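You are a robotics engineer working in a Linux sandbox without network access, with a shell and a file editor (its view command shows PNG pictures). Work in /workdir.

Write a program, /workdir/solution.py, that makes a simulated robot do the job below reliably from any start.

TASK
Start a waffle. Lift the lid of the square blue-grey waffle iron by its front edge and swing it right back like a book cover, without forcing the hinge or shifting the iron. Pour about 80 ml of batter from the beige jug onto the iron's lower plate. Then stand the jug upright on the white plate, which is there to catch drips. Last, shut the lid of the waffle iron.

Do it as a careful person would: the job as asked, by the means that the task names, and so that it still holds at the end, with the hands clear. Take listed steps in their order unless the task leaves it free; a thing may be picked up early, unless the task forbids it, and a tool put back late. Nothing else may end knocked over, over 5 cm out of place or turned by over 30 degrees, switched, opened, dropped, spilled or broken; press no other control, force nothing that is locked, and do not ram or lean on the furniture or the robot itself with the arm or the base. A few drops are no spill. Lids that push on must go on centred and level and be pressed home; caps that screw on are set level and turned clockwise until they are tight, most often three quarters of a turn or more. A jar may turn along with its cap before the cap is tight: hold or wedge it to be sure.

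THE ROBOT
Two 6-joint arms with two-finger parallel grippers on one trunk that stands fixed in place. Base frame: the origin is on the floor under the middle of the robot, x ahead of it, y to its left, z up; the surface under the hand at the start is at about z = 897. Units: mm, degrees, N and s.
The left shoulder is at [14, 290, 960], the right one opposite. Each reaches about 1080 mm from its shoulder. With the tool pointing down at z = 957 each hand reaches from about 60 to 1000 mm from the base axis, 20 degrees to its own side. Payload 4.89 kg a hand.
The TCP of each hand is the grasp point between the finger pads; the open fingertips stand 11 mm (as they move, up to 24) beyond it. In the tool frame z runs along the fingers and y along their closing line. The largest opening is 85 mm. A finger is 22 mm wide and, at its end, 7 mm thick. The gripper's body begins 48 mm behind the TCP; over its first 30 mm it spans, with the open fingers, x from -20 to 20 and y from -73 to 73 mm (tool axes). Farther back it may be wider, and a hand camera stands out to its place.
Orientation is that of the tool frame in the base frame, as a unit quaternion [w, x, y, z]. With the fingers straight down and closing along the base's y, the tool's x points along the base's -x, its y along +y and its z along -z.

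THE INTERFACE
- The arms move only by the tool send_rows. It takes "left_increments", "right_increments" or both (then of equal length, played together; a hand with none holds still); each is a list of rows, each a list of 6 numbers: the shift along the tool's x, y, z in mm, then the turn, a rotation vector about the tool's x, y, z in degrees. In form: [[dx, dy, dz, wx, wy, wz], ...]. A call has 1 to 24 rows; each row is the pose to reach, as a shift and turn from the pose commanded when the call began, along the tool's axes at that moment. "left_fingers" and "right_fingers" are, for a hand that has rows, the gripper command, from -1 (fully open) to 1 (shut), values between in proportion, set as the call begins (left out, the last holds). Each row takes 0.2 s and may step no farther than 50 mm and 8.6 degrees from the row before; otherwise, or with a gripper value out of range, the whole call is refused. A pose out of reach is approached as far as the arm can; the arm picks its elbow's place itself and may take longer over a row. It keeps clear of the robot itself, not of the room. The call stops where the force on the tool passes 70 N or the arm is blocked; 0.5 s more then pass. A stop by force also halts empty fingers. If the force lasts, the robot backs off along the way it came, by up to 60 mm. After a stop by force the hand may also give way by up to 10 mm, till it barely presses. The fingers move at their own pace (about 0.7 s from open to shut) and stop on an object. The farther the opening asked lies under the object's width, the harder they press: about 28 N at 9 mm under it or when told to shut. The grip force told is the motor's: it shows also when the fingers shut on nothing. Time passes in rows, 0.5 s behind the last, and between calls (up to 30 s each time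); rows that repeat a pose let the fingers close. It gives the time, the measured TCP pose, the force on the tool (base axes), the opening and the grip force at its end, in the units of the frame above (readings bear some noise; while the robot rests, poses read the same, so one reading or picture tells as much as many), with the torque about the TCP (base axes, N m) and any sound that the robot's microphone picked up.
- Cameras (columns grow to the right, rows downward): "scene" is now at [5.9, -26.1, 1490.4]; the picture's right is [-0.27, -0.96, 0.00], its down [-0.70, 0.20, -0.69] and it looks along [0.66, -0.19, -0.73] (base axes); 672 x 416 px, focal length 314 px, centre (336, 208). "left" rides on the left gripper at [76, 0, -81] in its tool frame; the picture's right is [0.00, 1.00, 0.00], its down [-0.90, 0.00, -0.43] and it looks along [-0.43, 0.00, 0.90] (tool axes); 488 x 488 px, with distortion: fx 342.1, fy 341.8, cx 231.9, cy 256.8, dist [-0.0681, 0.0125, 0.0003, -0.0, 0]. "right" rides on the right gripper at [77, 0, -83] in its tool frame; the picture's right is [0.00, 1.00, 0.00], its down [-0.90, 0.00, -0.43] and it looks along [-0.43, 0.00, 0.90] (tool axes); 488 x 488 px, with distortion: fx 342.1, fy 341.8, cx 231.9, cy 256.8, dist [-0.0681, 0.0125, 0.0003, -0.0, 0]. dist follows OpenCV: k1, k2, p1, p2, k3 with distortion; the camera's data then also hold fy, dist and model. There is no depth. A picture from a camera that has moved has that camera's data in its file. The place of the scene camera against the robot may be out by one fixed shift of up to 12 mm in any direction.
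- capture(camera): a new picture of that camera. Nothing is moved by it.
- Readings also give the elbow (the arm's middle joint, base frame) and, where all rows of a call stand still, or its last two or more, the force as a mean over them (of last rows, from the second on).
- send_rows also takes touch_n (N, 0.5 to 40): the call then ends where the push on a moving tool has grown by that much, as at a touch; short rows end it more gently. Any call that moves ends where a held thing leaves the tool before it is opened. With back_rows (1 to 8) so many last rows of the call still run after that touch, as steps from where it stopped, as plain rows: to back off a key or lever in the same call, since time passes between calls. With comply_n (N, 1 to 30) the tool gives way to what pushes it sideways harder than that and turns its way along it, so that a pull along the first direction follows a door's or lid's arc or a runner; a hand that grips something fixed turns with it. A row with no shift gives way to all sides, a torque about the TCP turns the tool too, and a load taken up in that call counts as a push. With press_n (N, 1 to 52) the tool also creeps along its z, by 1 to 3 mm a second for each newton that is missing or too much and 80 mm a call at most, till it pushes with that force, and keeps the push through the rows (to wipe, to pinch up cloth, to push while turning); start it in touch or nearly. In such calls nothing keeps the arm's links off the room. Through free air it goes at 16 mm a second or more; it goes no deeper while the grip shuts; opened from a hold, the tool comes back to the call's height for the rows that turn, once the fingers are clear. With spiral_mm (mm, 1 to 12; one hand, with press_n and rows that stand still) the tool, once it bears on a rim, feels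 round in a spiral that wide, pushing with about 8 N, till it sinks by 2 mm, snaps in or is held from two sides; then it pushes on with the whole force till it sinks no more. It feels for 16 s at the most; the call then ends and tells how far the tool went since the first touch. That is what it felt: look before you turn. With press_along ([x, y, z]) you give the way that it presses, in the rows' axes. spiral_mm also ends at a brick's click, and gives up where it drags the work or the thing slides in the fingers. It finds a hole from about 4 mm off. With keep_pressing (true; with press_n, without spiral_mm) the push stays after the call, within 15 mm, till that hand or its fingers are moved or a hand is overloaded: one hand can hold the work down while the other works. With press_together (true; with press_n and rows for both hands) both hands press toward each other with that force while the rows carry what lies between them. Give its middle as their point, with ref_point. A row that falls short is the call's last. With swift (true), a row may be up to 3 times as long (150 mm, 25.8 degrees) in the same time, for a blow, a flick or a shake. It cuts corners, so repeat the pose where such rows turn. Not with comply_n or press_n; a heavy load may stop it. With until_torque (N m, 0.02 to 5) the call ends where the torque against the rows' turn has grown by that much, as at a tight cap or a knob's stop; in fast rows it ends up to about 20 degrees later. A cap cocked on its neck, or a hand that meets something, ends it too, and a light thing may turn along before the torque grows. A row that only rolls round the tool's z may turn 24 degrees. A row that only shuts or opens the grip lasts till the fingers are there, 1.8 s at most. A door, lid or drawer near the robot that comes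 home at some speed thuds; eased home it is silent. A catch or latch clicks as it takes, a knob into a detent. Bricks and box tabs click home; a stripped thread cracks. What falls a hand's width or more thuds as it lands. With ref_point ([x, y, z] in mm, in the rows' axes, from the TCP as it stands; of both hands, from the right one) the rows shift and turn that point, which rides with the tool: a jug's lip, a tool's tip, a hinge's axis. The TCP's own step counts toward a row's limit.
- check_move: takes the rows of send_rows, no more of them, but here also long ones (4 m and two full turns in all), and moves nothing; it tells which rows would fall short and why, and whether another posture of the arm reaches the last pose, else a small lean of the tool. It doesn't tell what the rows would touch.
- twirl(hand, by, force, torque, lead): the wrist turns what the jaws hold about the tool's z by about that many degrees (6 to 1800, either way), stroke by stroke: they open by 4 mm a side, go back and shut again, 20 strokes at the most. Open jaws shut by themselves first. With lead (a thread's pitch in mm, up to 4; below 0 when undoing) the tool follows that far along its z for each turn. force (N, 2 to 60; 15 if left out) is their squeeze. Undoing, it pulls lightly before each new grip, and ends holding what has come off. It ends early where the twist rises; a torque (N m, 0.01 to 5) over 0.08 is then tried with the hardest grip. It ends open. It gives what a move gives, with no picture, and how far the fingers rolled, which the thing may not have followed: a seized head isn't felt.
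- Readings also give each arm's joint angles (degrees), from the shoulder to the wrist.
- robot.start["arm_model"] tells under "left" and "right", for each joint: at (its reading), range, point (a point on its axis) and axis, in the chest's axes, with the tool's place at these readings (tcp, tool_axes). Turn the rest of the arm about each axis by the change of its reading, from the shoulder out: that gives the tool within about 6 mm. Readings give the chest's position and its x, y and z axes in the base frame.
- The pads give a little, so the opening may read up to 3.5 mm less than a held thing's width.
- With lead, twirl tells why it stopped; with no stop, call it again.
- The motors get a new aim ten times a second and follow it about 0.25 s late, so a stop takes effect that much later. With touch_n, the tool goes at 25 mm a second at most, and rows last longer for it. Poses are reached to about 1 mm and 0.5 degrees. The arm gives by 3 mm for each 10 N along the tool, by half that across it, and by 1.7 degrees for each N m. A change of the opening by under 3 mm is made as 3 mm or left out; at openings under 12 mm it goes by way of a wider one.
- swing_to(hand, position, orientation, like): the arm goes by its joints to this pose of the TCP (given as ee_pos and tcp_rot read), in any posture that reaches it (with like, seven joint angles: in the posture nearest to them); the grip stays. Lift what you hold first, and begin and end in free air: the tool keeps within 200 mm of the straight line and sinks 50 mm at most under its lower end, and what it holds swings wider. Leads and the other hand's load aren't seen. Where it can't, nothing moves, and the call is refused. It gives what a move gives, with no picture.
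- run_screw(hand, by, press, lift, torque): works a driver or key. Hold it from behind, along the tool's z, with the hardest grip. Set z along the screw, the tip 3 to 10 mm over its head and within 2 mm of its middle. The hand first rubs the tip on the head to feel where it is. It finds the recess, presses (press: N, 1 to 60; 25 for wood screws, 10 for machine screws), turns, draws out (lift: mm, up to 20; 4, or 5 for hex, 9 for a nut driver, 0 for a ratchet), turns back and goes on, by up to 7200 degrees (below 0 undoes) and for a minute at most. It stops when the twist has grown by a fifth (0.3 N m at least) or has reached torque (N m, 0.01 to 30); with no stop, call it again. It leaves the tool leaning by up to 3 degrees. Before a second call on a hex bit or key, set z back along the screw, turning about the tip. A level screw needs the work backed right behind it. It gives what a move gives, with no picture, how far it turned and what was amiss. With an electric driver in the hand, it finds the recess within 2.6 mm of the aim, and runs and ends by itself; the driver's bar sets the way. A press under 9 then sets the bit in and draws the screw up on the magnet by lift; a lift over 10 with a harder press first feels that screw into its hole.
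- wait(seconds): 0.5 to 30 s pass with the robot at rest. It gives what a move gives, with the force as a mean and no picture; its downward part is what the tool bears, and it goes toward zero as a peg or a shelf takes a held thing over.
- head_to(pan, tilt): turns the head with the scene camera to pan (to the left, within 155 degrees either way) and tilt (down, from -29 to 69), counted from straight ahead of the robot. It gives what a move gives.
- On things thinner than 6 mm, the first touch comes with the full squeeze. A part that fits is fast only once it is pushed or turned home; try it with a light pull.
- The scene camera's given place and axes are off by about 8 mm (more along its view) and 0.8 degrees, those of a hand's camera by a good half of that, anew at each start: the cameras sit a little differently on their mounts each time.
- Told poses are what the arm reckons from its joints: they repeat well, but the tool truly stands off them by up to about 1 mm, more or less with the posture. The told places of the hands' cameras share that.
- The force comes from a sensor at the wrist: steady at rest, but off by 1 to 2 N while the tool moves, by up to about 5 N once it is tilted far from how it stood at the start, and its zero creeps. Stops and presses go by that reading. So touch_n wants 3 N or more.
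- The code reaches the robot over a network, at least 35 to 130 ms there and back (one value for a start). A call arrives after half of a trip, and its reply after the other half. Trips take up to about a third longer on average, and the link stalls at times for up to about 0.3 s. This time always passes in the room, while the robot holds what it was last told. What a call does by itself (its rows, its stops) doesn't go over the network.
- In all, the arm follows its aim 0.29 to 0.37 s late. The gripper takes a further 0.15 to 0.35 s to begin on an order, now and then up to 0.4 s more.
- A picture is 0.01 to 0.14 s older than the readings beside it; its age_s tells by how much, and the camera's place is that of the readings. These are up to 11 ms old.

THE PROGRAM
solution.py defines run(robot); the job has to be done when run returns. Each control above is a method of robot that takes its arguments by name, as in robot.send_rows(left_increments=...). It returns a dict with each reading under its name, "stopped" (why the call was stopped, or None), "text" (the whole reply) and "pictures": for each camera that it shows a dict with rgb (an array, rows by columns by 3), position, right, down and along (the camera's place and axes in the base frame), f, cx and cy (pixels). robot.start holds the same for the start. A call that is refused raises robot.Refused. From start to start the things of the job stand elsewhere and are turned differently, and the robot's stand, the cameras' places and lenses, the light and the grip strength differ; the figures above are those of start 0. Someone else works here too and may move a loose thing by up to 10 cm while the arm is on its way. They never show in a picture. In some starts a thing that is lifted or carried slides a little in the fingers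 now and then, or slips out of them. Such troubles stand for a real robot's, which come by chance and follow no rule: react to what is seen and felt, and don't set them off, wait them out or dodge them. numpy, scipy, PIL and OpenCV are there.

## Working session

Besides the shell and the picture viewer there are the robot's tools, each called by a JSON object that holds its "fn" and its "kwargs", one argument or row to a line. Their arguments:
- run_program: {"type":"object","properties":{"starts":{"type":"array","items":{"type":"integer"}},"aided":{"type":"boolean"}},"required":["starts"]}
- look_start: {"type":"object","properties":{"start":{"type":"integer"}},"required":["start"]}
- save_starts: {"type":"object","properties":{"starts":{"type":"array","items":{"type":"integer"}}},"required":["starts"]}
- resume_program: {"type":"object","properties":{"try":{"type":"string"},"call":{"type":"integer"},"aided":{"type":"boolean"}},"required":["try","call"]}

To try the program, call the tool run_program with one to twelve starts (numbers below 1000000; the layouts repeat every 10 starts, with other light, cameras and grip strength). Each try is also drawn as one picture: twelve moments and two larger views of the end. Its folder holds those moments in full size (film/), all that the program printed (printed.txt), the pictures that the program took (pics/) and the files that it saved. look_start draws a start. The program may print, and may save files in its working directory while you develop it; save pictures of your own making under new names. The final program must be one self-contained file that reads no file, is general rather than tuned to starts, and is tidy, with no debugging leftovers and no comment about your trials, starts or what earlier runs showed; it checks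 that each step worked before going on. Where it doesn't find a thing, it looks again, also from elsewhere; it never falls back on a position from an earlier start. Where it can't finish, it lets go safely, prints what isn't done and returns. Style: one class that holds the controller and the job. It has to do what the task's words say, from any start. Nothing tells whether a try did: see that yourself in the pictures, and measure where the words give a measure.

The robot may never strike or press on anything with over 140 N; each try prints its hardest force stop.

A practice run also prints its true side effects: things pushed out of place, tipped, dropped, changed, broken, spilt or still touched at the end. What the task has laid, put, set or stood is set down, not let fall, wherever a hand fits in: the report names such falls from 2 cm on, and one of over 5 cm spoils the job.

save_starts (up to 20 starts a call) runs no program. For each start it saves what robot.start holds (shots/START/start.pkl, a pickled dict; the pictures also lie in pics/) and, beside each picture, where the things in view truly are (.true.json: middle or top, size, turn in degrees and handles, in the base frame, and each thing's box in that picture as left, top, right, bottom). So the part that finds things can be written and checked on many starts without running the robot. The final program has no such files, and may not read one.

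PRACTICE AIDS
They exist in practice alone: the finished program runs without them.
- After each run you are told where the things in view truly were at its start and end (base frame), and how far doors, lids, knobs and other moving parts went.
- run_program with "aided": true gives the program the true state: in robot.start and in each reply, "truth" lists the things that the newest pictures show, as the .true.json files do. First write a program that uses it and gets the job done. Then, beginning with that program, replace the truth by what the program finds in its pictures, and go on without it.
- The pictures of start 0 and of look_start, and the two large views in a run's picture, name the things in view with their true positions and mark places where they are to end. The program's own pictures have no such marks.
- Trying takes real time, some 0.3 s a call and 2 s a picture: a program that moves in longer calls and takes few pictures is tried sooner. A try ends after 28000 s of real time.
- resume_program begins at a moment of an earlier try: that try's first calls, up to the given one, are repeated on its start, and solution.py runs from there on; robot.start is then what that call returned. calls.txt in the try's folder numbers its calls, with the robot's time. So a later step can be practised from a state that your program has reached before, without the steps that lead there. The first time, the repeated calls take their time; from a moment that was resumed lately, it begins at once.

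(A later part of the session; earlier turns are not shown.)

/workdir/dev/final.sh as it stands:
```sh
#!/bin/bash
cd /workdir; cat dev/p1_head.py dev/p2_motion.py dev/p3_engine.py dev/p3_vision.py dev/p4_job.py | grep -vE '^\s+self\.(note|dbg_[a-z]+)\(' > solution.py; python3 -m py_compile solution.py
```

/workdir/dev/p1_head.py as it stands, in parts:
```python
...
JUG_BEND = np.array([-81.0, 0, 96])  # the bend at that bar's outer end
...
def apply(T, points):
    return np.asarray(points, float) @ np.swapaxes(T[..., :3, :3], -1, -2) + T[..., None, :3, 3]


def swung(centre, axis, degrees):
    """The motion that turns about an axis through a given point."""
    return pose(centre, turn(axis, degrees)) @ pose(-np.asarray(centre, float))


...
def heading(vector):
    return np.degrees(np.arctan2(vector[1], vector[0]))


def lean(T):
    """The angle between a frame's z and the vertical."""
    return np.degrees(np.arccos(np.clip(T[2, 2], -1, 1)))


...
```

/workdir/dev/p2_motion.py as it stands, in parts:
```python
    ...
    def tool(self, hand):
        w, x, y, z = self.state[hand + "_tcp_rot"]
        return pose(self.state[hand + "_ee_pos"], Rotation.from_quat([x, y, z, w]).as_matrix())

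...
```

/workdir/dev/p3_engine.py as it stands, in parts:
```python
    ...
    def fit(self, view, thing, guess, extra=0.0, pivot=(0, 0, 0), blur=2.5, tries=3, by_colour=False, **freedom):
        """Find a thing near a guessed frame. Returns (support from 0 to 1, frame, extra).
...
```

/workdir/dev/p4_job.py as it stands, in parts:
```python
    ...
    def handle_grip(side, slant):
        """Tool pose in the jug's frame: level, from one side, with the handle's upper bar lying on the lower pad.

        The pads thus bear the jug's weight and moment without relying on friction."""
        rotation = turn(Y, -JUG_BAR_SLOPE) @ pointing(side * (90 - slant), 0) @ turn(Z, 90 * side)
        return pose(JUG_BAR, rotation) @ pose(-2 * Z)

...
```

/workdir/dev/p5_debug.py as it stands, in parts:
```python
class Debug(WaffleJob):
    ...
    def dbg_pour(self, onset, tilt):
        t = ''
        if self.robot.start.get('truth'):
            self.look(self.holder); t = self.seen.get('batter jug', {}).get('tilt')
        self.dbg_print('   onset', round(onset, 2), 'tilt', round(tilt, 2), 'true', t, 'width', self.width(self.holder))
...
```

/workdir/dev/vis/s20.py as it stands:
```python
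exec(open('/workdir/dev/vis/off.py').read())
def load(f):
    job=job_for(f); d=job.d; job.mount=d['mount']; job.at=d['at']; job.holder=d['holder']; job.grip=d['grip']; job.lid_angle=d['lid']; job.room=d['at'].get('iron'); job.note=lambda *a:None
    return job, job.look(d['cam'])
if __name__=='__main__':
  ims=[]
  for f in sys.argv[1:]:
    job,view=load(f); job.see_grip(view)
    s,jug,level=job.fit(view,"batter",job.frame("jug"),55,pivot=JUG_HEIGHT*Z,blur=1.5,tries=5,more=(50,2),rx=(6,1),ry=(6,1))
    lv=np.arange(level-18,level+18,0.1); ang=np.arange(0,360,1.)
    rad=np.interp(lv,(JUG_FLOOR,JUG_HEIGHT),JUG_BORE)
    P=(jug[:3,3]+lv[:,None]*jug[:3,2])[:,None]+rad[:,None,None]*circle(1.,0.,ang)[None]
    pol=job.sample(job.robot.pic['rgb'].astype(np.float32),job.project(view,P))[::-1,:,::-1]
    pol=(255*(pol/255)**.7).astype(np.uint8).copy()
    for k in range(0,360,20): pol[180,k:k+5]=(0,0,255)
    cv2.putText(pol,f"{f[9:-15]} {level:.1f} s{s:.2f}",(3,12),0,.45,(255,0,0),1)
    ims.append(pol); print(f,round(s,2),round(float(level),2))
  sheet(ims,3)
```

{"fn": "run_program", "kwargs": {
  "starts": [130,131,132,133,134,135,136,137,138,139,143,148],
  "aided": true
}}

```text
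start 130: the program ran to its end; ended at 474 s after 204 calls; force stops 0; side effects: none; picture: runs/026_start130/film.png
truly, at the start (base frame, mm): waffle iron lid middle [716.0, 50.0, 979.0], turned to -0.0 degrees (shut 0.0, open 100.0); batter jug middle [538.0, -257.0, 957.0], turned -100.0 degrees; waffle iron middle [711.0, 50.0, 929.0], turned -90.0 degrees; side plate middle [490.0, 150.0, 908.0], turned 90.0 degrees; citrus press ram middle [720.0, -280.0, 1161.0], slid to -0.0 (shut 0.0, open 70.0)
truly, at the end (base frame, mm): waffle iron lid middle [716.0, 50.0, 979.0], turned to -0.0 degrees (shut 0.0, open 100.0); batter jug middle [472.0, 167.0, 965.0], turned -37.0 degrees; waffle iron middle [711.0, 50.0, 929.0], turned -90.0 degrees; side plate middle [490.0, 150.0, 908.0], turned 90.0 degrees; soda bottle cap middle [660.0, -685.0, 1110.0], turned 90.0 degrees; gas button middle [710.0, -560.0, 1289.0], slid to -0.0 (shut 0.0, open 5.0); soda maker head middle [716.0, -560.0, 1262.0], slid to 0.5 (shut 0.0, open 110.0); sandwich middle [477.0, 419.0, 931.0], turned -90.0 degrees; soda bottle middle [660.0, -685.0, 1006.0], turned 90.0 degrees; sandwich board middle [480.0, 419.0, 903.0], turned -90.0 degrees
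truly, parts that move: waffle iron lid turns from 0 (shut) to 100 (open) degrees: -0 at the start, -0 to 98.4 on the way, -0 at the end; citrus press ram slides from 0 (shut) to 70 (open) mm: -0 at the start, -0 to -0 on the way, -0 at the end; gas button slides from 0 (shut) to 5 (open) mm: -0 at the start, -0 to -0 on the way, -0 at the end; soda maker head slides from 0 (shut) to 110 (open) mm: 0.5 at the start, 0.5 to 0.5 on the way, 0.5 at the end; sandwich press switch turns from -7 (shut) to 7 (open) degrees: -7 at the start, -7 to -7 on the way, -7 at the end; citrus press lever turns from 0 (shut) to 90 (open) degrees: -0 at the start, -0 to -0 on the way, -0 at the end; waffle iron switch turns from -25 (shut) to 25 (open) degrees: -25 at the start, -25 to -25 on the way, -25 at the end; sandwich press lid turns from 0 (shut) to 100 (open) degrees: -0 at the start, -0 to -0 on the way, -0 at the end
The jug slid in the fingers; it is put down and gripped anew.
Poured 84 ml.

start 131: the program ran to its end; ended at 409 s after 175 calls; force stops 0; side effects: none; picture: runs/026_start131/film.png
truly, at the start (base frame, mm): waffle iron lid middle [766.0, 100.0, 979.0], turned to -0.0 degrees (shut 0.0, open 100.0); batter jug middle [477.0, -96.0, 957.0], turned -106.0 degrees; waffle iron middle [761.0, 100.0, 929.0], turned -90.0 degrees; side plate middle [505.0, 223.0, 908.0], turned -6.0 degrees
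truly, at the end (base frame, mm): waffle iron lid middle [766.0, 100.0, 979.0], turned to -0.0 degrees (shut 0.0, open 100.0); batter jug middle [504.0, 245.0, 965.0], turned -89.0 degrees; waffle iron middle [761.0, 100.0, 929.0], turned -90.0 degrees; side plate middle [505.0, 223.0, 908.0], turned -6.0 degrees; sandwich middle [527.0, 469.0, 931.0], turned -90.0 degrees; soda bottle cap middle [710.0, -635.0, 1110.0], turned 90.0 degrees; sandwich board middle [530.0, 469.0, 903.0], turned -90.0 degrees
truly, parts that move: waffle iron lid turns from 0 (shut) to 100 (open) degrees: -0 at the start, -0 to 98.5 on the way, -0 at the end; citrus press ram slides from 0 (shut) to 70 (open) mm: -0 at the start, -0 to -0 on the way, -0 at the end; sandwich press switch turns from -7 (shut) to 7 (open) degrees: -7 at the start, -7 to -7 on the way, -7 at the end; citrus press lever turns from 0 (shut) to 90 (open) degrees: -0 at the start, -0 to -0 on the way, -0 at the end; waffle iron switch turns from -25 (shut) to 25 (open) degrees: -25 at the start, -25 to -25 on the way, -25 at the end; sandwich press lid turns from 0 (shut) to 100 (open) degrees: -0 at the start, -0 to -0 on the way, -0 at the end; tableware top drawer slides from 0 (shut) to 440 (open) mm: 0 at the start, 0 to 0 on the way, 0 at the end; gas button slides from 0 (shut) to 5 (open) mm: -0 at the start, -0 to -0 on the way, -0 at the end
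Poured 80 ml.

start 132: the program ran to its end; ended at 368 s after 167 calls; force stops 0; side effects: none; picture: runs/026_start132/film.png
truly, at the start (base frame, mm): waffle iron lid middle [766.0, 0.0, 979.0], turned to -0.0 degrees (shut 0.0, open 100.0); batter jug middle [546.0, -129.0, 957.0], turned -61.0 degrees; waffle iron middle [761.0, 0.0, 929.0], turned -90.0 degrees; side plate middle [518.0, 93.0, 908.0], turned -84.0 degrees
truly, at the end (base frame, mm): waffle iron lid middle [766.0, 0.0, 979.0], turned to -0.0 degrees (shut 0.0, open 100.0); batter jug middle [506.0, 111.0, 965.0], turned -60.0 degrees; waffle iron middle [761.0, 0.0, 929.0], turned -90.0 degrees; side plate middle [518.0, 93.0, 908.0], turned -84.0 degrees; slice of bread middle [529.0, 690.0, 916.0]; soda bottle cap middle [710.0, -735.0, 1110.0], turned 90.0 degrees; gas button middle [760.0, -610.0, 1289.0], slid to -0.0 (shut 0.0, open 5.0); bread board middle [530.0, 758.0, 903.0], turned -90.0 degrees; soda maker head middle [766.0, -610.0, 1262.0], slid to 0.5 (shut 0.0, open 110.0)
truly, parts that move: waffle iron lid turns from 0 (shut) to 100 (open) degrees: -0 at the start, -0 to 97.9 on the way, -0 at the end; gas button slides from 0 (shut) to 5 (open) mm: -0 at the start, -0 to -0 on the way, -0 at the end; soda maker head slides from 0 (shut) to 110 (open) mm: 0.5 at the start, 0.5 to 0.5 on the way, 0.5 at the end; citrus press ram slides from 0 (shut) to 70 (open) mm: -0 at the start, -0 to -0 on the way, -0 at the end; sandwich press switch turns from -7 (shut) to 7 (open) degrees: -7 at the start, -7 to -7 on the way, -7 at the end; sandwich press lid turns from 0 (shut) to 100 (open) degrees: -0 at the start, -0 to -0 on the way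, -0 at the end; waffle iron switch turns from -25 (shut) to 25 (open) degrees: -25 at the start, -25 to -25 on the way, -25 at the end; citrus press lever turns from 0 (shut) to 90 (open) degrees: -0 at the start, -0 to -0 on the way, -0 at the end
Poured 73 ml.

start 133: the program ran to its end; ended at 528 s after 219 calls; force stops 0; side effects: none; picture: runs/026_start133/film.png
truly, at the start (base frame, mm): waffle iron lid middle [716.0, 50.0, 979.0], turned to -0.0 degrees (shut 0.0, open 100.0); batter jug middle [462.0, -125.0, 957.0], turned -102.0 degrees; waffle iron middle [711.0, 50.0, 929.0], turned -90.0 degrees; side plate middle [490.0, 150.0, 908.0], turned 90.0 degrees; citrus press ram middle [720.0, -280.0, 1161.0], slid to -0.0 (shut 0.0, open 70.0)
truly, at the end (base frame, mm): waffle iron lid middle [716.0, 50.0, 979.0], turned to -0.0 degrees (shut 0.0, open 100.0); batter jug middle [488.0, 173.0, 965.0], turned -88.0 degrees; waffle iron middle [711.0, 50.0, 929.0], turned -90.0 degrees; side plate middle [490.0, 150.0, 908.0], turned 90.0 degrees; soda bottle cap middle [660.0, -685.0, 1110.0], turned 90.0 degrees; gas button middle [710.0, -560.0, 1289.0], slid to -0.0 (shut 0.0, open 5.0); soda maker head middle [716.0, -560.0, 1262.0], slid to 0.5 (shut 0.0, open 110.0); slice of bread middle [479.0, 740.0, 916.0]; sandwich middle [477.0, 419.0, 931.0], turned -90.0 degrees; bread board middle [480.0, 808.0, 903.0], turned -90.0 degrees; soda bottle middle [660.0, -685.0, 1006.0], turned 90.0 degrees; sandwich board middle [480.0, 419.0, 903.0], turned -90.0 degrees
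truly, parts that move: waffle iron lid turns from 0 (shut) to 100 (open) degrees: -0 at the start, -0 to 97.7 on the way, -0 at the end; citrus press ram slides from 0 (shut) to 70 (open) mm: -0 at the start, -0 to -0 on the way, -0 at the end; gas button slides from 0 (shut) to 5 (open) mm: -0 at the start, -0 to -0 on the way, -0 at the end; soda maker head slides from 0 (shut) to 110 (open) mm: 0.5 at the start, 0.5 to 0.5 on the way, 0.5 at the end; waffle iron switch turns from -25 (shut) to 25 (open) degrees: -25 at the start, -25 to -25 on the way, -25 at the end; sandwich press switch turns from -7 (shut) to 7 (open) degrees: -7 at the start, -7 to -7 on the way, -7 at the end; citrus press lever turns from 0 (shut) to 90 (open) degrees: -0 at the start, -0 to -0 on the way, -0 at the end; sandwich press lid turns from 0 (shut) to 100 (open) degrees: -0 at the start, -0 to -0 on the way, -0 at the end
The jug slid in the fingers; it is put down and gripped anew.
Poured 77 ml.

start 134: the program ran to its end; ended at 680 s after 320 calls; force stops 0; side effects: none; picture: runs/026_start134/film.png
truly, at the start (base frame, mm): waffle iron lid middle [716.0, 100.0, 979.0], turned to -0.0 degrees (shut 0.0, open 100.0); batter jug middle [503.0, -185.0, 957.0], turned 122.0 degrees; waffle iron middle [711.0, 100.0, 929.0], turned -90.0 degrees; side plate middle [455.0, 222.0, 908.0], turned 87.0 degrees; citrus press ram middle [720.0, -230.0, 1161.0], slid to -0.0 (shut 0.0, open 70.0)
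truly, at the end (base frame, mm): waffle iron lid middle [716.0, 100.0, 979.0], turned to -0.0 degrees (shut 0.0, open 100.0); batter jug middle [476.0, 217.0, 965.0], turned 164.0 degrees; waffle iron middle [711.0, 100.0, 929.0], turned -90.0 degrees; side plate middle [455.0, 222.0, 908.0], turned 87.0 degrees; soda bottle cap middle [660.0, -635.0, 1110.0], turned 90.0 degrees; sandwich middle [477.0, 469.0, 931.0], turned -90.0 degrees; gas button middle [710.0, -510.0, 1289.0], slid to -0.0 (shut 0.0, open 5.0); soda maker head middle [716.0, -510.0, 1262.0], slid to 0.5 (shut 0.0, open 110.0); sandwich board middle [480.0, 469.0, 903.0], turned -90.0 degrees; soda bottle middle [660.0, -635.0, 1006.0], turned 90.0 degrees
truly, parts that move: waffle iron lid turns from 0 (shut) to 100 (open) degrees: -0 at the start, -0 to 98.5 on the way, -0 at the end; citrus press ram slides from 0 (shut) to 70 (open) mm: -0 at the start, -0 to -0 on the way, -0 at the end; gas button slides from 0 (shut) to 5 (open) mm: -0 at the start, -0 to -0 on the way, -0 at the end; soda maker head slides from 0 (shut) to 110 (open) mm: 0.5 at the start, 0.5 to 0.5 on the way, 0.5 at the end; sandwich press lid turns from 0 (shut) to 100 (open) degrees: -0 at the start, -0 to -0 on the way, -0 at the end; citrus press lever turns from 0 (shut) to 90 (open) degrees: -0 at the start, -0 to -0 on the way, -0 at the end; waffle iron switch turns from -25 (shut) to 25 (open) degrees: -25 at the start, -25 to -25 on the way, -25 at the end; sandwich press switch turns from -7 (shut) to 7 (open) degrees: -7 at the start, -7 to -7 on the way, -7 at the end
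The jug slid in the fingers; it is put down and gripped anew.
The jug slid in the fingers; it is put down and gripped anew.
Poured 84 ml.

start 135: the program ran to its end; ended at 399 s after 173 calls; force stops 0; side effects: none; picture: runs/026_start135/film.png
truly, at the start (base frame, mm): waffle iron lid middle [716.0, 100.0, 979.0], turned to -0.0 degrees (shut 0.0, open 100.0); batter jug middle [495.0, -238.0, 957.0], turned 102.0 degrees; waffle iron middle [711.0, 100.0, 929.0], turned -90.0 degrees; side plate middle [456.0, 169.0, 908.0], turned -180.0 degrees; citrus press ram middle [720.0, -230.0, 1161.0], slid to -0.0 (shut 0.0, open 70.0)
truly, at the end (base frame, mm): waffle iron lid middle [716.0, 100.0, 979.0], turned to -0.0 degrees (shut 0.0, open 100.0); batter jug middle [464.0, 153.0, 965.0], turned 126.0 degrees; waffle iron middle [711.0, 100.0, 929.0], turned -90.0 degrees; side plate middle [456.0, 169.0, 908.0], turned -180.0 degrees; soda bottle cap middle [660.0, -635.0, 1110.0], turned 90.0 degrees; sandwich middle [477.0, 469.0, 931.0], turned -90.0 degrees; gas button middle [710.0, -510.0, 1289.0], slid to -0.0 (shut 0.0, open 5.0); soda maker head middle [716.0, -510.0, 1262.0], slid to 0.5 (shut 0.0, open 110.0); sandwich board middle [480.0, 469.0, 903.0], turned -90.0 degrees; soda bottle middle [660.0, -635.0, 1006.0], turned 90.0 degrees
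truly, parts that move: waffle iron lid turns from 0 (shut) to 100 (open) degrees: -0 at the start, -0 to 97.5 on the way, -0 at the end; citrus press ram slides from 0 (shut) to 70 (open) mm: -0 at the start, -0 to -0 on the way, -0 at the end; gas button slides from 0 (shut) to 5 (open) mm: -0 at the start, -0 to -0 on the way, -0 at the end; soda maker head slides from 0 (shut) to 110 (open) mm: 0.5 at the start, 0.5 to 0.5 on the way, 0.5 at the end; waffle iron switch turns from -25 (shut) to 25 (open) degrees: -25 at the start, -25 to -25 on the way, -25 at the end; sandwich press switch turns from -7 (shut) to 7 (open) degrees: -7 at the start, -7 to -7 on the way, -7 at the end; citrus press lever turns from 0 (shut) to 90 (open) degrees: -0 at the start, -0 to -0 on the way, -0 at the end; sandwich press lid turns from 0 (shut) to 100 (open) degrees: -0 at the start, -0 to -0 on the way, -0 at the end
Poured 77 ml.

start 136: the program ran to its end; ended at 389 s after 172 calls; force stops 0; side effects: none; picture: runs/026_start136/film.png
truly, at the start (base frame, mm): waffle iron lid middle [716.0, 100.0, 979.0], turned to -0.0 degrees (shut 0.0, open 100.0); batter jug middle [519.0, -97.0, 957.0], turned 14.0 degrees; waffle iron middle [711.0, 100.0, 929.0], turned -90.0 degrees; side plate middle [458.0, 221.0, 908.0], turned 98.0 degrees; citrus press ram middle [720.0, -230.0, 1161.0], slid to -0.0 (shut 0.0, open 70.0); sandwich middle [477.0, 469.0, 931.0], turned -90.0 degrees; sandwich press switch middle [609.0, 360.0, 925.0], turned to -7.0 degrees (shut -7.0, open 7.0)
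truly, at the end (base frame, mm): waffle iron lid middle [716.0, 100.0, 979.0], turned to -0.0 degrees (shut 0.0, open 100.0); batter jug middle [454.0, 200.0, 965.0], turned 76.0 degrees; waffle iron middle [711.0, 100.0, 929.0], turned -90.0 degrees; side plate middle [458.0, 221.0, 908.0], turned 98.0 degrees; soda bottle cap middle [660.0, -635.0, 1110.0], turned 90.0 degrees; sandwich middle [477.0, 469.0, 931.0], turned -90.0 degrees; gas button middle [710.0, -510.0, 1289.0], slid to -0.0 (shut 0.0, open 5.0); soda maker head middle [716.0, -510.0, 1262.0], slid to 0.5 (shut 0.0, open 110.0); sandwich board middle [480.0, 469.0, 903.0], turned -90.0 degrees; soda bottle middle [660.0, -635.0, 1006.0], turned 90.0 degrees
truly, parts that move: waffle iron lid turns from 0 (shut) to 100 (open) degrees: -0 at the start, -0 to 98.3 on the way, -0 at the end; citrus press ram slides from 0 (shut) to 70 (open) mm: -0 at the start, -0 to -0 on the way, -0 at the end; sandwich press switch turns from -7 (shut) to 7 (open) degrees: -7 at the start, -7 to -7 on the way, -7 at the end; gas button slides from 0 (shut) to 5 (open) mm: -0 at the start, -0 to -0 on the way, -0 at the end; soda maker head slides from 0 (shut) to 110 (open) mm: 0.5 at the start, 0.5 to 0.5 on the way, 0.5 at the end; sandwich press lid turns from 0 (shut) to 100 (open) degrees: -0 at the start, -0 to -0 on the way, -0 at the end; citrus press lever turns from 0 (shut) to 90 (open) degrees: -0 at the start, -0 to -0 on the way, -0 at the end; waffle iron switch turns from -25 (shut) to 25 (open) degrees: -25 at the start, -25 to -25 on the way, -25 at the end
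Poured 76 ml.

start 137: the program ran to its end; ended at 438 s after 186 calls; force stops 0; side effects: none; picture: runs/026_start137/film.png
truly, at the start (base frame, mm): waffle iron lid middle [716.0, 0.0, 979.0], turned to -0.0 degrees (shut 0.0, open 100.0); batter jug middle [456.0, -114.0, 957.0], turned -10.0 degrees; waffle iron middle [711.0, 0.0, 929.0], turned -90.0 degrees; side plate middle [490.0, 100.0, 908.0], turned 90.0 degrees; sandwich middle [477.0, 369.0, 931.0], turned -90.0 degrees
truly, at the end (base frame, mm): waffle iron lid middle [716.0, 0.0, 979.0], turned to -0.0 degrees (shut 0.0, open 100.0); batter jug middle [473.0, 89.0, 965.0], turned 42.0 degrees; waffle iron middle [711.0, 0.0, 929.0], turned -90.0 degrees; side plate middle [490.0, 100.0, 908.0], turned 90.0 degrees; gas button middle [710.0, -610.0, 1289.0], slid to -0.0 (shut 0.0, open 5.0); soda bottle cap middle [660.0, -735.0, 1110.0], turned 90.0 degrees; soda maker head middle [716.0, -610.0, 1262.0], slid to 0.5 (shut 0.0, open 110.0); sandwich middle [477.0, 369.0, 931.0], turned -90.0 degrees
truly, parts that move: waffle iron lid turns from 0 (shut) to 100 (open) degrees: -0 at the start, -0 to 98.7 on the way, -0 at the end; soda maker head slides from 0 (shut) to 110 (open) mm: 0.5 at the start, 0.5 to 0.5 on the way, 0.5 at the end; gas button slides from 0 (shut) to 5 (open) mm: -0 at the start, -0 to -0 on the way, -0 at the end; citrus press ram slides from 0 (shut) to 70 (open) mm: -0 at the start, -0 to -0 on the way, -0 at the end; citrus press lever turns from 0 (shut) to 90 (open) degrees: -0 at the start, -0 to -0 on the way, -0 at the end; waffle iron switch turns from -25 (shut) to 25 (open) degrees: -25 at the start, -25 to -25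 on the way, -25 at the end; tableware top drawer slides from 0 (shut) to 440 (open) mm: 0 at the start, 0 to 0 on the way, 0 at the end; sandwich press lid turns from 0 (shut) to 100 (open) degrees: -0 at the start, -0 to -0 on the way, -0 at the end
Poured 75 ml.

start 138: the program ran to its end; ended at 389 s after 171 calls; force stops 0; side effects: none; picture: runs/026_start138/film.png
truly, at the start (base frame, mm): waffle iron lid middle [766.0, 50.0, 979.0], turned to -0.0 degrees (shut 0.0, open 100.0); batter jug middle [509.0, -70.0, 957.0], turned -120.0 degrees; waffle iron middle [761.0, 50.0, 929.0], turned -90.0 degrees; side plate middle [540.0, 150.0, 908.0], turned 90.0 degrees
truly, at the end (base frame, mm): waffle iron lid middle [766.0, 50.0, 979.0], turned to -0.0 degrees (shut 0.0, open 100.0); batter jug middle [531.0, 173.0, 965.0], turned -71.0 degrees; waffle iron middle [761.0, 50.0, 929.0], turned -90.0 degrees; side plate middle [540.0, 150.0, 908.0], turned 90.0 degrees; soda bottle cap middle [710.0, -685.0, 1110.0], turned 90.0 degrees; sandwich middle [527.0, 419.0, 931.0], turned -90.0 degrees; gas button middle [760.0, -560.0, 1289.0], slid to -0.0 (shut 0.0, open 5.0)
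truly, parts that move: waffle iron lid turns from 0 (shut) to 100 (open) degrees: -0 at the start, -0 to 97.8 on the way, -0 at the end; gas button slides from 0 (shut) to 5 (open) mm: -0 at the start, -0 to -0 on the way, -0 at the end; citrus press ram slides from 0 (shut) to 70 (open) mm: -0 at the start, -0 to -0 on the way, -0 at the end; sandwich press switch turns from -7 (shut) to 7 (open) degrees: -7 at the start, -7 to -7 on the way, -7 at the end; waffle iron switch turns from -25 (shut) to 25 (open) degrees: -25 at the start, -25 to -25 on the way, -25 at the end; citrus press lever turns from 0 (shut) to 90 (open) degrees: -0 at the start, -0 to -0 on the way, -0 at the end; sandwich press lid turns from 0 (shut) to 100 (open) degrees: -0 at the start, -0 to -0 on the way, -0 at the end; tableware top drawer slides from 0 (shut) to 440 (open) mm: 0 at the start, 0 to 0 on the way, 0 at the end
Poured 77 ml.

start 139: the program ran to its end; ended at 382 s after 173 calls; force stops 0; side effects: none; picture: runs/026_start139/film.png
truly, at the start (base frame, mm): waffle iron lid middle [766.0, 100.0, 979.0], turned to -0.0 degrees (shut 0.0, open 100.0); batter jug middle [501.0, -47.0, 957.0], turned -130.0 degrees; waffle iron middle [761.0, 100.0, 929.0], turned -90.0 degrees; side plate middle [516.0, 246.0, 908.0], turned 5.0 degrees
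truly, at the end (base frame, mm): waffle iron lid middle [766.0, 100.0, 979.0], turned to -0.0 degrees (shut 0.0, open 100.0); batter jug middle [512.0, 268.0, 965.0], turned -75.0 degrees; waffle iron middle [761.0, 100.0, 929.0], turned -90.0 degrees; side plate middle [516.0, 246.0, 908.0], turned 5.0 degrees; sandwich middle [527.0, 469.0, 931.0], turned -90.0 degrees; soda bottle cap middle [710.0, -635.0, 1110.0], turned 90.0 degrees; sandwich board middle [530.0, 469.0, 903.0], turned -90.0 degrees
truly, parts that move: waffle iron lid turns from 0 (shut) to 100 (open) degrees: -0 at the start, -0 to 97.8 on the way, -0 at the end; citrus press ram slides from 0 (shut) to 70 (open) mm: -0 at the start, -0 to -0 on the way, -0 at the end; sandwich press switch turns from -7 (shut) to 7 (open) degrees: -7 at the start, -7 to -7 on the way, -7 at the end; citrus press lever turns from 0 (shut) to 90 (open) degrees: -0 at the start, -0 to -0 on the way, -0 at the end; waffle iron switch turns from -25 (shut) to 25 (open) degrees: -25 at the start, -25 to -25 on the way, -25 at the end; sandwich press lid turns from 0 (shut) to 100 (open) degrees: -0 at the start, -0 to -0 on the way, -0 at the end; tableware top drawer slides from 0 (shut) to 440 (open) mm: 0 at the start, 0 to 0 on the way, 0 at the end; gas button slides from 0 (shut) to 5 (open) mm: -0 at the start, -0 to -0 on the way, -0 at the end
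Poured 80 ml.

start 143: the program ran to its end; ended at 416 s after 177 calls; force stops 0; side effects: none; picture: runs/026_start143/film.png
truly, at the start (base frame, mm): waffle iron lid middle [716.0, 50.0, 979.0], turned to -0.0 degrees (shut 0.0, open 100.0); batter jug middle [462.0, -125.0, 957.0], turned -102.0 degrees; waffle iron middle [711.0, 50.0, 929.0], turned -90.0 degrees; side plate middle [490.0, 150.0, 908.0], turned 90.0 degrees; citrus press ram middle [720.0, -280.0, 1161.0], slid to -0.0 (shut 0.0, open 70.0)
truly, at the end (base frame, mm): waffle iron lid middle [716.0, 50.0, 979.0], turned to -0.0 degrees (shut 0.0, open 100.0); batter jug middle [485.0, 175.0, 965.0], turned -81.0 degrees; waffle iron middle [711.0, 50.0, 929.0], turned -90.0 degrees; side plate middle [490.0, 150.0, 908.0], turned 90.0 degrees; soda bottle cap middle [660.0, -685.0, 1110.0], turned 90.0 degrees; gas button middle [710.0, -560.0, 1289.0], slid to -0.0 (shut 0.0, open 5.0); soda maker head middle [716.0, -560.0, 1262.0], slid to 0.5 (shut 0.0, open 110.0); sandwich middle [477.0, 419.0, 931.0], turned -90.0 degrees; soda bottle middle [660.0, -685.0, 1006.0], turned 90.0 degrees; sandwich board middle [480.0, 419.0, 903.0], turned -90.0 degrees
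truly, parts that move: waffle iron lid turns from 0 (shut) to 100 (open) degrees: -0 at the start, -0 to 98.5 on the way, -0 at the end; citrus press ram slides from 0 (shut) to 70 (open) mm: -0 at the start, -0 to -0 on the way, -0 at the end; gas button slides from 0 (shut) to 5 (open) mm: -0 at the start, -0 to -0 on the way, -0 at the end; soda maker head slides from 0 (shut) to 110 (open) mm: 0.5 at the start, 0.5 to 0.5 on the way, 0.5 at the end; waffle iron switch turns from -25 (shut) to 25 (open) degrees: -25 at the start, -25 to -25 on the way, -25 at the end; sandwich press switch turns from -7 (shut) to 7 (open) degrees: -7 at the start, -7 to -7 on the way, -7 at the end; citrus press lever turns from 0 (shut) to 90 (open) degrees: -0 at the start, -0 to -0 on the way, -0 at the end; sandwich press lid turns from 0 (shut) to 100 (open) degrees: -0 at the start, -0 to -0 on the way, -0 at the end
Poured 73 ml.

start 148: the program ran to its end; ended at 394 s after 170 calls; force stops 0; side effects: none; picture: runs/026_start148/film.png
truly, at the start (base frame, mm): waffle iron lid middle [766.0, 50.0, 979.0], turned to -0.0 degrees (shut 0.0, open 100.0); batter jug middle [509.0, -70.0, 957.0], turned -120.0 degrees; waffle iron middle [761.0, 50.0, 929.0], turned -90.0 degrees; side plate middle [540.0, 150.0, 908.0], turned 90.0 degrees
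truly, at the end (base frame, mm): waffle iron lid middle [766.0, 50.0, 979.0], turned to -0.0 degrees (shut 0.0, open 100.0); batter jug middle [530.0, 172.0, 965.0], turned -75.0 degrees; waffle iron middle [761.0, 50.0, 929.0], turned -90.0 degrees; side plate middle [540.0, 150.0, 908.0], turned 90.0 degrees; soda bottle cap middle [710.0, -685.0, 1110.0], turned 90.0 degrees; slice of bread middle [529.0, 740.0, 916.0]; sandwich middle [527.0, 419.0, 931.0], turned -90.0 degrees; gas button middle [760.0, -560.0, 1289.0], slid to -0.0 (shut 0.0, open 5.0); soda maker head middle [766.0, -560.0, 1262.0], slid to 0.5 (shut 0.0, open 110.0)
truly, parts that move: waffle iron lid turns from 0 (shut) to 100 (open) degrees: -0 at the start, -0 to 97.3 on the way, -0 at the end; gas button slides from 0 (shut) to 5 (open) mm: -0 at the start, -0 to -0 on the way, -0 at the end; soda maker head slides from 0 (shut) to 110 (open) mm: 0.5 at the start, 0.5 to 0.5 on the way, 0.5 at the end; sandwich press switch turns from -7 (shut) to 7 (open) degrees: -7 at the start, -7 to -7 on the way, -7 at the end; citrus press ram slides from 0 (shut) to 70 (open) mm: -0 at the start, -0 to -0 on the way, -0 at the end; sandwich press lid turns from 0 (shut) to 100 (open) degrees: -0 at the start, -0 to -0 on the way, -0 at the end; waffle iron switch turns from -25 (shut) to 25 (open) degrees: -25 at the start, -25 to -25 on the way, -25 at the end; citrus press lever turns from 0 (shut) to 90 (open) degrees: -0 at the start, -0 to -0 on the way, -0 at the end
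Poured 78 ml.
```

```bash
cd /workdir; for s in 130 133 134; do echo == $s; grep -vE "see grip|^[0-9]+ level" runs/026_start$s/log.txt | sed -n '/open the lid/,$p' | cut -c1-150; done; grep -h "lid force" runs/026*/log.txt | cut -c1-150
```

```text
== 130
96 done: open the lid
108 inspect jug 0.67 0.46 err [ 0.2 -0.6  0. ] yaw -0.4 tilt 0.0 true 0
   jug plan 34 right (90, 'azimuth', -10)
126 confirm jug 0.6 0 err [ 0.1 -0.8 -0. ] yaw -0.2 tilt 0.0 true 0
134    width 11.9
137    width 14.8
138 slid grip 0.55 0 err [-6.7 -4.1 -2.8] yaw -12.9 tilt 8.0 true 9 | grip [-9.8 -3.2  1.4] [ 0.8 -8.   2.6] w 14.8
144 slid grip 0.52 0 err [1.1 0.8 1.2] yaw 2.2 tilt 5.0 true 2 | grip [-2.   4.3  1.6] [ -4.1  -4.8 -11.8] w 14.8
   landed stopped in row 4 (ri [-0.2  0.6  6.3] 14.8
180 inspect jug 0.64 0.68 err [ 0.4 -0.5 -0.3] yaw 0.2 tilt 0.0 true 0
   jug plan 34 right (90, 'azimuth', -12)
197 confirm jug 0.6 0 err [ 0.1 -0.2 -0.3] yaw -0.2 tilt 0.0 true 0
206    width 11.9
239 inspect iron 0.77 98.87 err [-2.6  1.1 -1.1] yaw -0.0 lid true 97.8
249    width 11.5
   onset 55.62 tilt 59.48 true 59 width 11.5
   poured 56 of 258; excess -0.24
304    width 11.2
   onset 59.72 tilt 61.85 true 62 width 11.2
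324    width 11.5
   poured 84 of 258; excess -0.16
346 done: pour the batter
354 inspect plate 0.88 0 err [0.7 1.3]
   landed stopped in row 18 (r [ 0.3  0.6 -0.4] 11.5
390 inspect jug 0.62 0.47 err [-0.4  0.4  0. ] yaw 0.1 tilt 0.0 true 0
392 inspect plate 0.92 0 err [-0.9 -0.6]
392 done: stand the jug on the plate
   lid plan ('right', (48, 0, -1, -15))
407 confirm iron 0.77 98.35 err [-1.2  1.8  1.4] yaw -0.0 lid true 98.1
465 confirm iron 0.53 0.06 err [-0.2  1.9  0.8] yaw 0.1 lid true -0.0
   lid force 14.5 [(98, -1, 0, -1), (96, -5, 0, 3), (93, -14, -1, 3), (90, -10, -1, 3), (87, 0, -1, 3), (83, 2, 0, 3), (78, 3, 0, 3), (72, 3, -1, 3), 
465 done: shut the lid
== 133
103 done: open the lid
116 inspect jug 0.65 0.63 err [-0.1  0.6  0. ] yaw 0.1 tilt 0.0 true 0
   jug plan 4 left (80, 'azimuth', -22)
153 inspect jug 0.64 0.56 err [-1.1  1.3  0. ] yaw 0.1 tilt 0.0 true 0
   jug plan 29 left (90, 'azimuth', -27)
174 confirm jug 0.55 0 err [-1.7  1.6 -0.1] yaw 1.2 tilt 0.0 true 0
182    width 13.0
185    width 15.5
186 slid grip 0.51 0 err [-13.    6.6  -1.3] yaw -10.1 tilt 12.4 true 13 | grip [-6.9  3.4 -0.2] [  0.5 -12.7   2.3] w 15.5
192 slid grip 0.52 0 err [ 0.4 -5.1 -2. ] yaw -3.8 tilt 1.5 true 3 | grip [-12.2  -6.7   0.2] [ -1.4 -12.3  -2.8] w 15.1
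   landed stopped in row 9 (le [-0.2  0.3 -0.8] 15.1
228 inspect jug 0.69 0.55 err [-0.4  0.9 -0.2] yaw 0.1 tilt 0.0 true 0
   jug plan 29 left (90, 'azimuth', -22)
244 confirm jug 0.57 0 err [-0.4  0.2  0.5] yaw -0.0 tilt 0.0 true 0
253    width 11.9
293 inspect iron 0.74 97.98 err [-0.4  0.3  0.3] yaw 0.2 lid true 97.1
310    width 11.5
   onset 55.29 tilt 59.14 true 60 width 11.5
   poured 54 of 262; excess -0.14
   onset 59.28 tilt 61.53 true 61 width 11.5
   poured 77 of 262; excess 0.48
416 done: pour the batter
425 inspect plate 0.84 0 err [0.5 0.4]
   landed stopped in row 18 (l [ 0.5  0.1 -0.7] 11.5
461 inspect jug 0.7 0.61 err [-0.5 -0.2  0. ] yaw -0.1 tilt 0.0 true 0
463 inspect plate 0.88 0 err [ 0.1 -0.7]
463 done: stand the jug on the plate
   lid plan ('left', (48, 25, -1, 0))
470 confirm iron 0.58 97.5 err [0.2 0.4 0.6] yaw 0.2 lid true 97.6
521 confirm iron 0.53 -0.08 err [-0.4 -0.8  1. ] yaw -0.3 lid true -0.0
   lid force 4.9 
521 done: shut the lid
== 134
85 done: open the lid
92 inspect jug 0.67 0.6 err [0.1 1.  0. ] yaw -0.4 tilt 0.0 true 0
   jug plan 26 right (-90, 'azimuth', 32)
112 confirm jug 0.64 0 err [2.2 0.2 0.8] yaw 0.4 tilt 0.0 true 0
120    width 12.5
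129    width 11.6
149 inspect iron 0.75 97.96 err [ 1.4 -0.8  2.7] yaw -0.0 lid true 97.8
161    width 13.2
162    width 13.6
   onset 54.74 tilt 58.55 true 54 width 13.6
   poured 3 of 270; excess 3.59
211 slid grip 0.53 0 err [-2.6 -3.5 -0.4] yaw 5.6 tilt 1.2 true 2 | grip [ 0.9 -9.4 -1.3] [-0.2 -1.3 -0.5] w 13.6
219 slid grip 0.57 0 err [-0.9 -6.5  4.5] yaw 1.0 tilt 3.8 true 3 | grip [  7.1 -13.5  -4.2] [1.4 2.  3.6] w 14.0
   landed stopped in row 5 (ri [ 0.3 -0.1  4.3] 13.6
254 inspect jug 0.74 0.62 err [-0.2 -0.3  0.3] yaw -0.1 tilt 0.0 true 0
   jug plan 29 right (-90, 'azimuth', 25)
271 confirm jug 0.67 0 err [ 2.1 -0.3  0.8] yaw 1.0 tilt 0.0 true 0
279    width 12.0
293    width 12.5
305 inspect iron 0.74 97.98 err [ 1.  -0.4  2.9] yaw -0.0 lid true 97.8
322    width 12.0
   onset 55.06 tilt 58.7 true 59 width 12.0
   poured 59 of 270; excess -0.29
365    width 13.6
368    width 13.2
379    width 12.7
   onset 58.99 tilt 60.83 true 61 width 12.7
   poured 67 of 270; excess 1.18
418 slid grip 0.52 0 err [-2.1 -4.9  1.8] yaw 3.4 tilt 3.3 true 3 | grip [  3.2 -18.8  -4.4] [ 2.3 -2.1  5.7] w 12.7
426 slid grip 0.48 0 err [-7.4 -7.4 -5.9] yaw 8.3 tilt 2.2 true 2 | grip [  0.9 -19.9   2. ] [ 0.6 -3.8  1.5] w 12.7
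   landed stopped in row 12 (r [ 0.3 -0.  -4.4] 12.7
462 inspect jug 0.74 0.6 err [-0.  -0.2  0.3] yaw 0.2 tilt 0.0 true 0
   jug plan 29 right (-90, 'azimuth', 19)
479 confirm jug 0.63 0 err [ 1.7 -1.2  1.6] yaw 0.8 tilt 0.0 true 0
493    width 11.6
512 inspect iron 0.75 98.51 err [ 0.5 -0.8  2.9] yaw -0.0 lid true 98.2
   onset 59.9 tilt 60.96 true 61 width 11.6
   poured 84 of 270; excess 0.03
570 done: pour the batter
580 inspect plate 0.82 0 err [ 0.8 -0.4]
   landed stopped in row 17 (r [ 0.3  0.2 -0.5] 11.6
616 inspect jug 0.56 0.38 err [0.7 0.9 0. ] yaw 0.6 tilt 0.0 true 0
618 inspect plate 0.9 0 err [ 0.9 -0.2]
618 done: stand the jug on the plate
   lid plan ('left', (60, 0, -1, 0))
623 confirm iron 0.82 98.6 err [-0.7  0.9  1.4] yaw -0.0 lid true 98.4
674 confirm iron 0.59 -0.16 err [-0.3  0.5  1.5] yaw -0.0 lid true -0.0
   lid force 4.4 
674 done: shut the lid
   lid force 6.1 
   lid force 14.5 [(98, -1, 0, -1), (96, -5, 0, 3), (93, -14, -1, 3), (90, -10, -1, 3), (87, 0, -1, 3), (83, 2, 0, 3), (78, 3, 0, 3), (72, 3, -1, 3), 
   lid force 5.9 
   lid force 3.8 
   lid force 6.4 
   lid force 7.3 
   lid force 6.2 
   lid force 4.9 
   lid force 6.1 
   lid force 4.4 
   lid force 6.5 
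   lid force 4.2 
   lid force 6.1 
   lid force 11.9 [(98, -1, 0, -1), (95, -4, 0, 2), (92, -12, 0, 2), (89, -6, -1, 3), (86, -1, 0, 2), (82, 3, 1, 2), (77, 3, 0, 2), (71, 2, 0, 2), (65
   lid force 6.5 
   lid force 9.6 [(99, -1, 0, -1), (96, -5, 0, 3), (93, -9, 0, 3), (90, -5, 0, 4), (87, 1, 0, 4), (83, 2, 0, 3), (78, 2, 0, 3), (72, 2, 0, 3), (66, 3,
   lid force 6.0 
   lid force 6.5 
   lid force 5.4 
   lid force 4.5 
   lid force 6.8 
   lid force 5.3 
   lid force 6.3 
   lid force 6.0 
```

```bash
cd /workdir; cat > dev/vis/s29.py <<'EOF'
exec(open('/workdir/dev/vis/s20.py').read().split("if __name__")[0])
from multiprocessing import Pool
files=sorted(glob.glob('runs/02[4-9]*/*slid*.pkl')+glob.glob('runs/023*/0[1-4]*.pkl'))+sorted(glob.glob('runs/026*/*dbg_pour.pkl'))[::2]
B=dict(x=(8, 2), y=(24, 2), z=(3,1.5), rx=1.5, ry=(32, 2), rz=10, tries=8)
V={'now':('handle',B),'rx.3':('handle',dict(B,rx=.3)),'rx.3 rz3':('handle',dict(B,rx=.3,rz=3)),'rx.3 rz3 z1':('handle',dict(B,rx=.3,rz=3,z=1)),'rx0 rz0 z0':('handle',dict(B,rx=0,rz=0,z=0)),'rx0 rz0':('handle',dict(B,rx=0,rz=0)),'rx0 rz5 z.5':('handle',dict(B,rx=0,rz=5,z=0.5))}
def one(a):
    f,k=a; thing,KW=V[k]
    job,view=load(f); hand=job.d['cam']
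    G=job.tool(hand)@np.linalg.inv(job.handle_grip(np.sign(job.grip[1,2]),0))
    t0=time.time()
    s,J,_=job.fit(view,thing,G@swung(JUG_BEND,Y,20),pivot=JUG_BEND,**KW)
    j=[t for t in job.d['truth'] if t['name']=='batter jug'][0]
    return np.r_[s,lean(J)-j['tilt'],(apply(J,[(-21,0,60)])[0]-j['centre'])@J[:3,:3],(heading(np.cross(J[:3,1],Z))-j['yaw']+180)%360-180,time.time()-t0]
cv2.setNumThreads(1)
with Pool(os.cpu_count()) as p:
  for k in V:
    R=np.array(p.map(one,[(f,k) for f in files]))
    print(k,len(R),'min support',R[:,0].min().round(2),'mean',R.mean(0)[:6],'sd',R.std(0)[:6],'max',np.abs(R).max(0)[:6])
EOF
time python3 dev/vis/s29.py
```

```text
now 29 min support 0.45 mean [ 0.57 -0.27 -0.62 -1.22  0.25  1.09] sd [0.06 1.16 2.35 4.29 2.   5.43] max [ 0.71  2.98  5.8  14.51  6.19 17.83]
rx.3 29 min support 0.45 mean [ 0.56 -0.29 -0.3  -1.2   0.13  0.98] sd [0.06 1.2  2.55 4.08 1.97 5.16] max [ 0.71  2.63  5.83 14.38  6.24 17.22]
rx.3 rz3 29 min support 0.42 mean [ 0.56 -0.13 -0.27 -1.28 -0.33  0.8 ] sd [0.07 1.52 3.02 6.88 2.5  5.96] max [ 0.71  3.65  7.29 24.53  6.83 18.28]
rx.3 rz3 z1 29 min support 0.34 mean [ 0.53 -0.36 -0.28 -0.63 -1.05  0.56] sd [0.09 1.52 3.1  5.63 3.19 5.91] max [ 0.72  3.56  6.84 13.1   9.61 18.28]
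rx0 rz0 z0 29 min support 0.35 mean [ 0.48 -0.03  0.31 -3.61 -2.19  0.13] sd [0.09 1.62 3.57 9.6  2.49 6.33] max [ 0.68  3.43  9.31 26.63  8.84 18.46]
rx0 rz0 29 min support 0.41 mean [ 0.53 -0.26 -0.17 -1.88 -0.5   0.13] sd [0.07 1.72 3.06 7.48 2.64 6.33] max [ 0.7   3.78  7.3  24.54  6.92 18.46]
rx0 rz5 z.5 29 min support 0.36 mean [ 0.52 -0.49 -0.7  -1.03 -1.    1.09] sd [0.09 1.45 2.37 5.63 3.   5.82] max [ 0.68  4.55  6.17 13.76  9.43 17.97]
real	1m23.369s
user	2m28.418s
sys	0m3.499s
```

View /workdir/runs/026_start134/film.png

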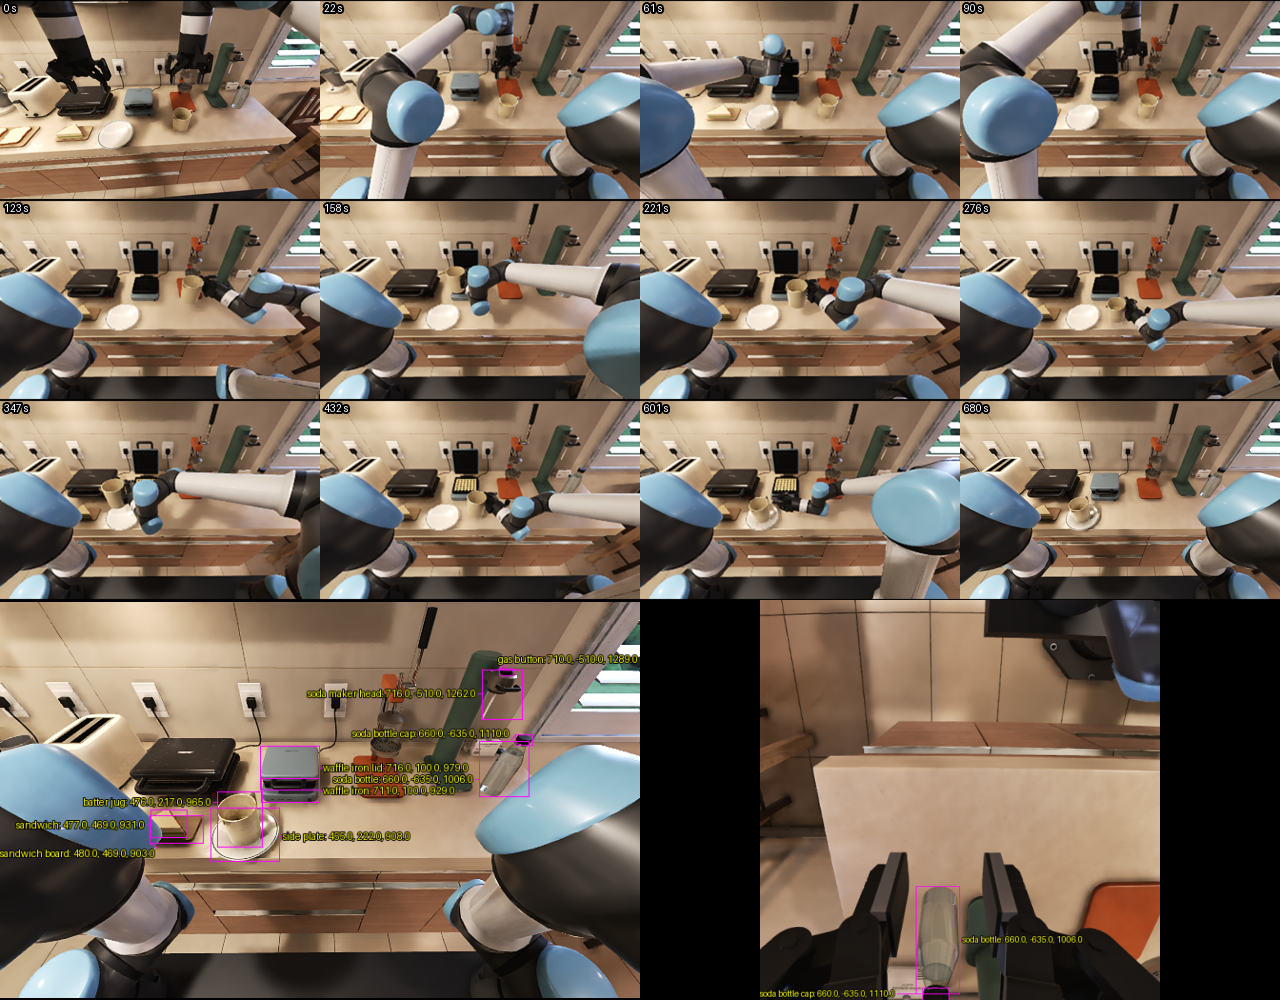

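```bash
cd /workdir; dev/final.sh; wc solution.py; awk 'length>120{print FILENAME": "FNR": "length": "$0}' solution.py; python3 -m pyflakes solution.py 2>&1 | head; grep -nE "dbg|note\(|truth|open\(|pickle" solution.py; python3 - <<'EOF'
import ast,re
s=open('/workdir/solution.py').read(); t=ast.parse(s)
names=[n.name for n in ast.walk(t) if isinstance(n,ast.FunctionDef)]+[x.id for n in t.body if isinstance(n,ast.Assign) for tt in n.targets for x in ast.walk(tt) if isinstance(x,ast.Name)]
print('once:',[n for n in names if len(re.findall(r'\b'+n+r'\b',s))<2])
for f in ast.walk(t):
    if isinstance(f,ast.FunctionDef):
        st={x.id for x in ast.walk(f) if isinstance(x,ast.Name) and isinstance(x.ctx,ast.Store)}|{a.arg for a in f.args.args}
        ld={x.id for x in ast.walk(f) if isinstance(x,ast.Name) and isinstance(x.ctx,ast.Load)}
        u=st-ld-{'_'}
        if u: print(f.name,u)
EOF
```

```text
 1298  8576 69958 solution.py
solution.py: 54: 127: COLOURS = {"iron": (list(product((-60, 0, 60), (-65, 0, 65), (97,))) + list(product((-122,), (-60, -30, 0, 30, 60), (16, 28))),
solution.py: 186: 121:     starts, ends = np.vstack([corners[0], corners[1:-1] + bend[1:]]), np.vstack([corners[1:-1] - bend[:-1], corners[-1]])
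solution.py: 203: 122:     "lid": [rectangle(-93.2, 94.2, 99.1, 24.9, 88.7, 8.8, also=Z), rectangle(-93.2, 94.2, 99.1, 24.9, 75.2, 3.8, also=-Z),
solution.py: 205: 127:             tube([(-101, 50.3, 82.7), LID_BAR + 50.3 * Y, LID_BAR - 50.3 * Y, (-101, -50.3, 82.7)], 7.6, (6, 20, 6), shade=1)],
solution.py: 209: 133:                line((52, 12.9, 121.5), (62.1, 2.6, 121.5), 5, facing=X), line((52, -12.9, 121.5), (62.1, -2.6, 121.5), 5, facing=X)],
solution.py: 559: 124:             shows = (share < 0.9) & np.all((pixels > 4) & (pixels < np.array(view.lab.shape[1::-1]) - 5), -1, keepdims=True)
solution.py: 562: 128:             columns.append((points, pixels, unit(step[..., ::-1] * (1, -1)), np.broadcast_to(rows[:, 13:], shows.shape), shows))
solution.py: 599: 124:         colours = (self.sample(view.lab, self.project(view, apply(frames, spots))) - median * (0, 1, 1)) / (median[0], 1, 1)
solution.py: 612: 121:         merit = ((middle > left) & (middle >= right)) * middle / (middle + 4) * np.exp(-0.5 * (steps[1:-1] / reach) ** 2)
solution.py: 713: 122:             missing = [thing for thing in ("iron", "jug", "plate") if thing not in self.at and not self.spot(view, thing)]
solution.py: 803: 122:         """Learn how the jug sits in the fingers, from the middle of its rim and the holding hand's view of its handle."""
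python3.13: No module named pyflakes
once: ['__init__']
```

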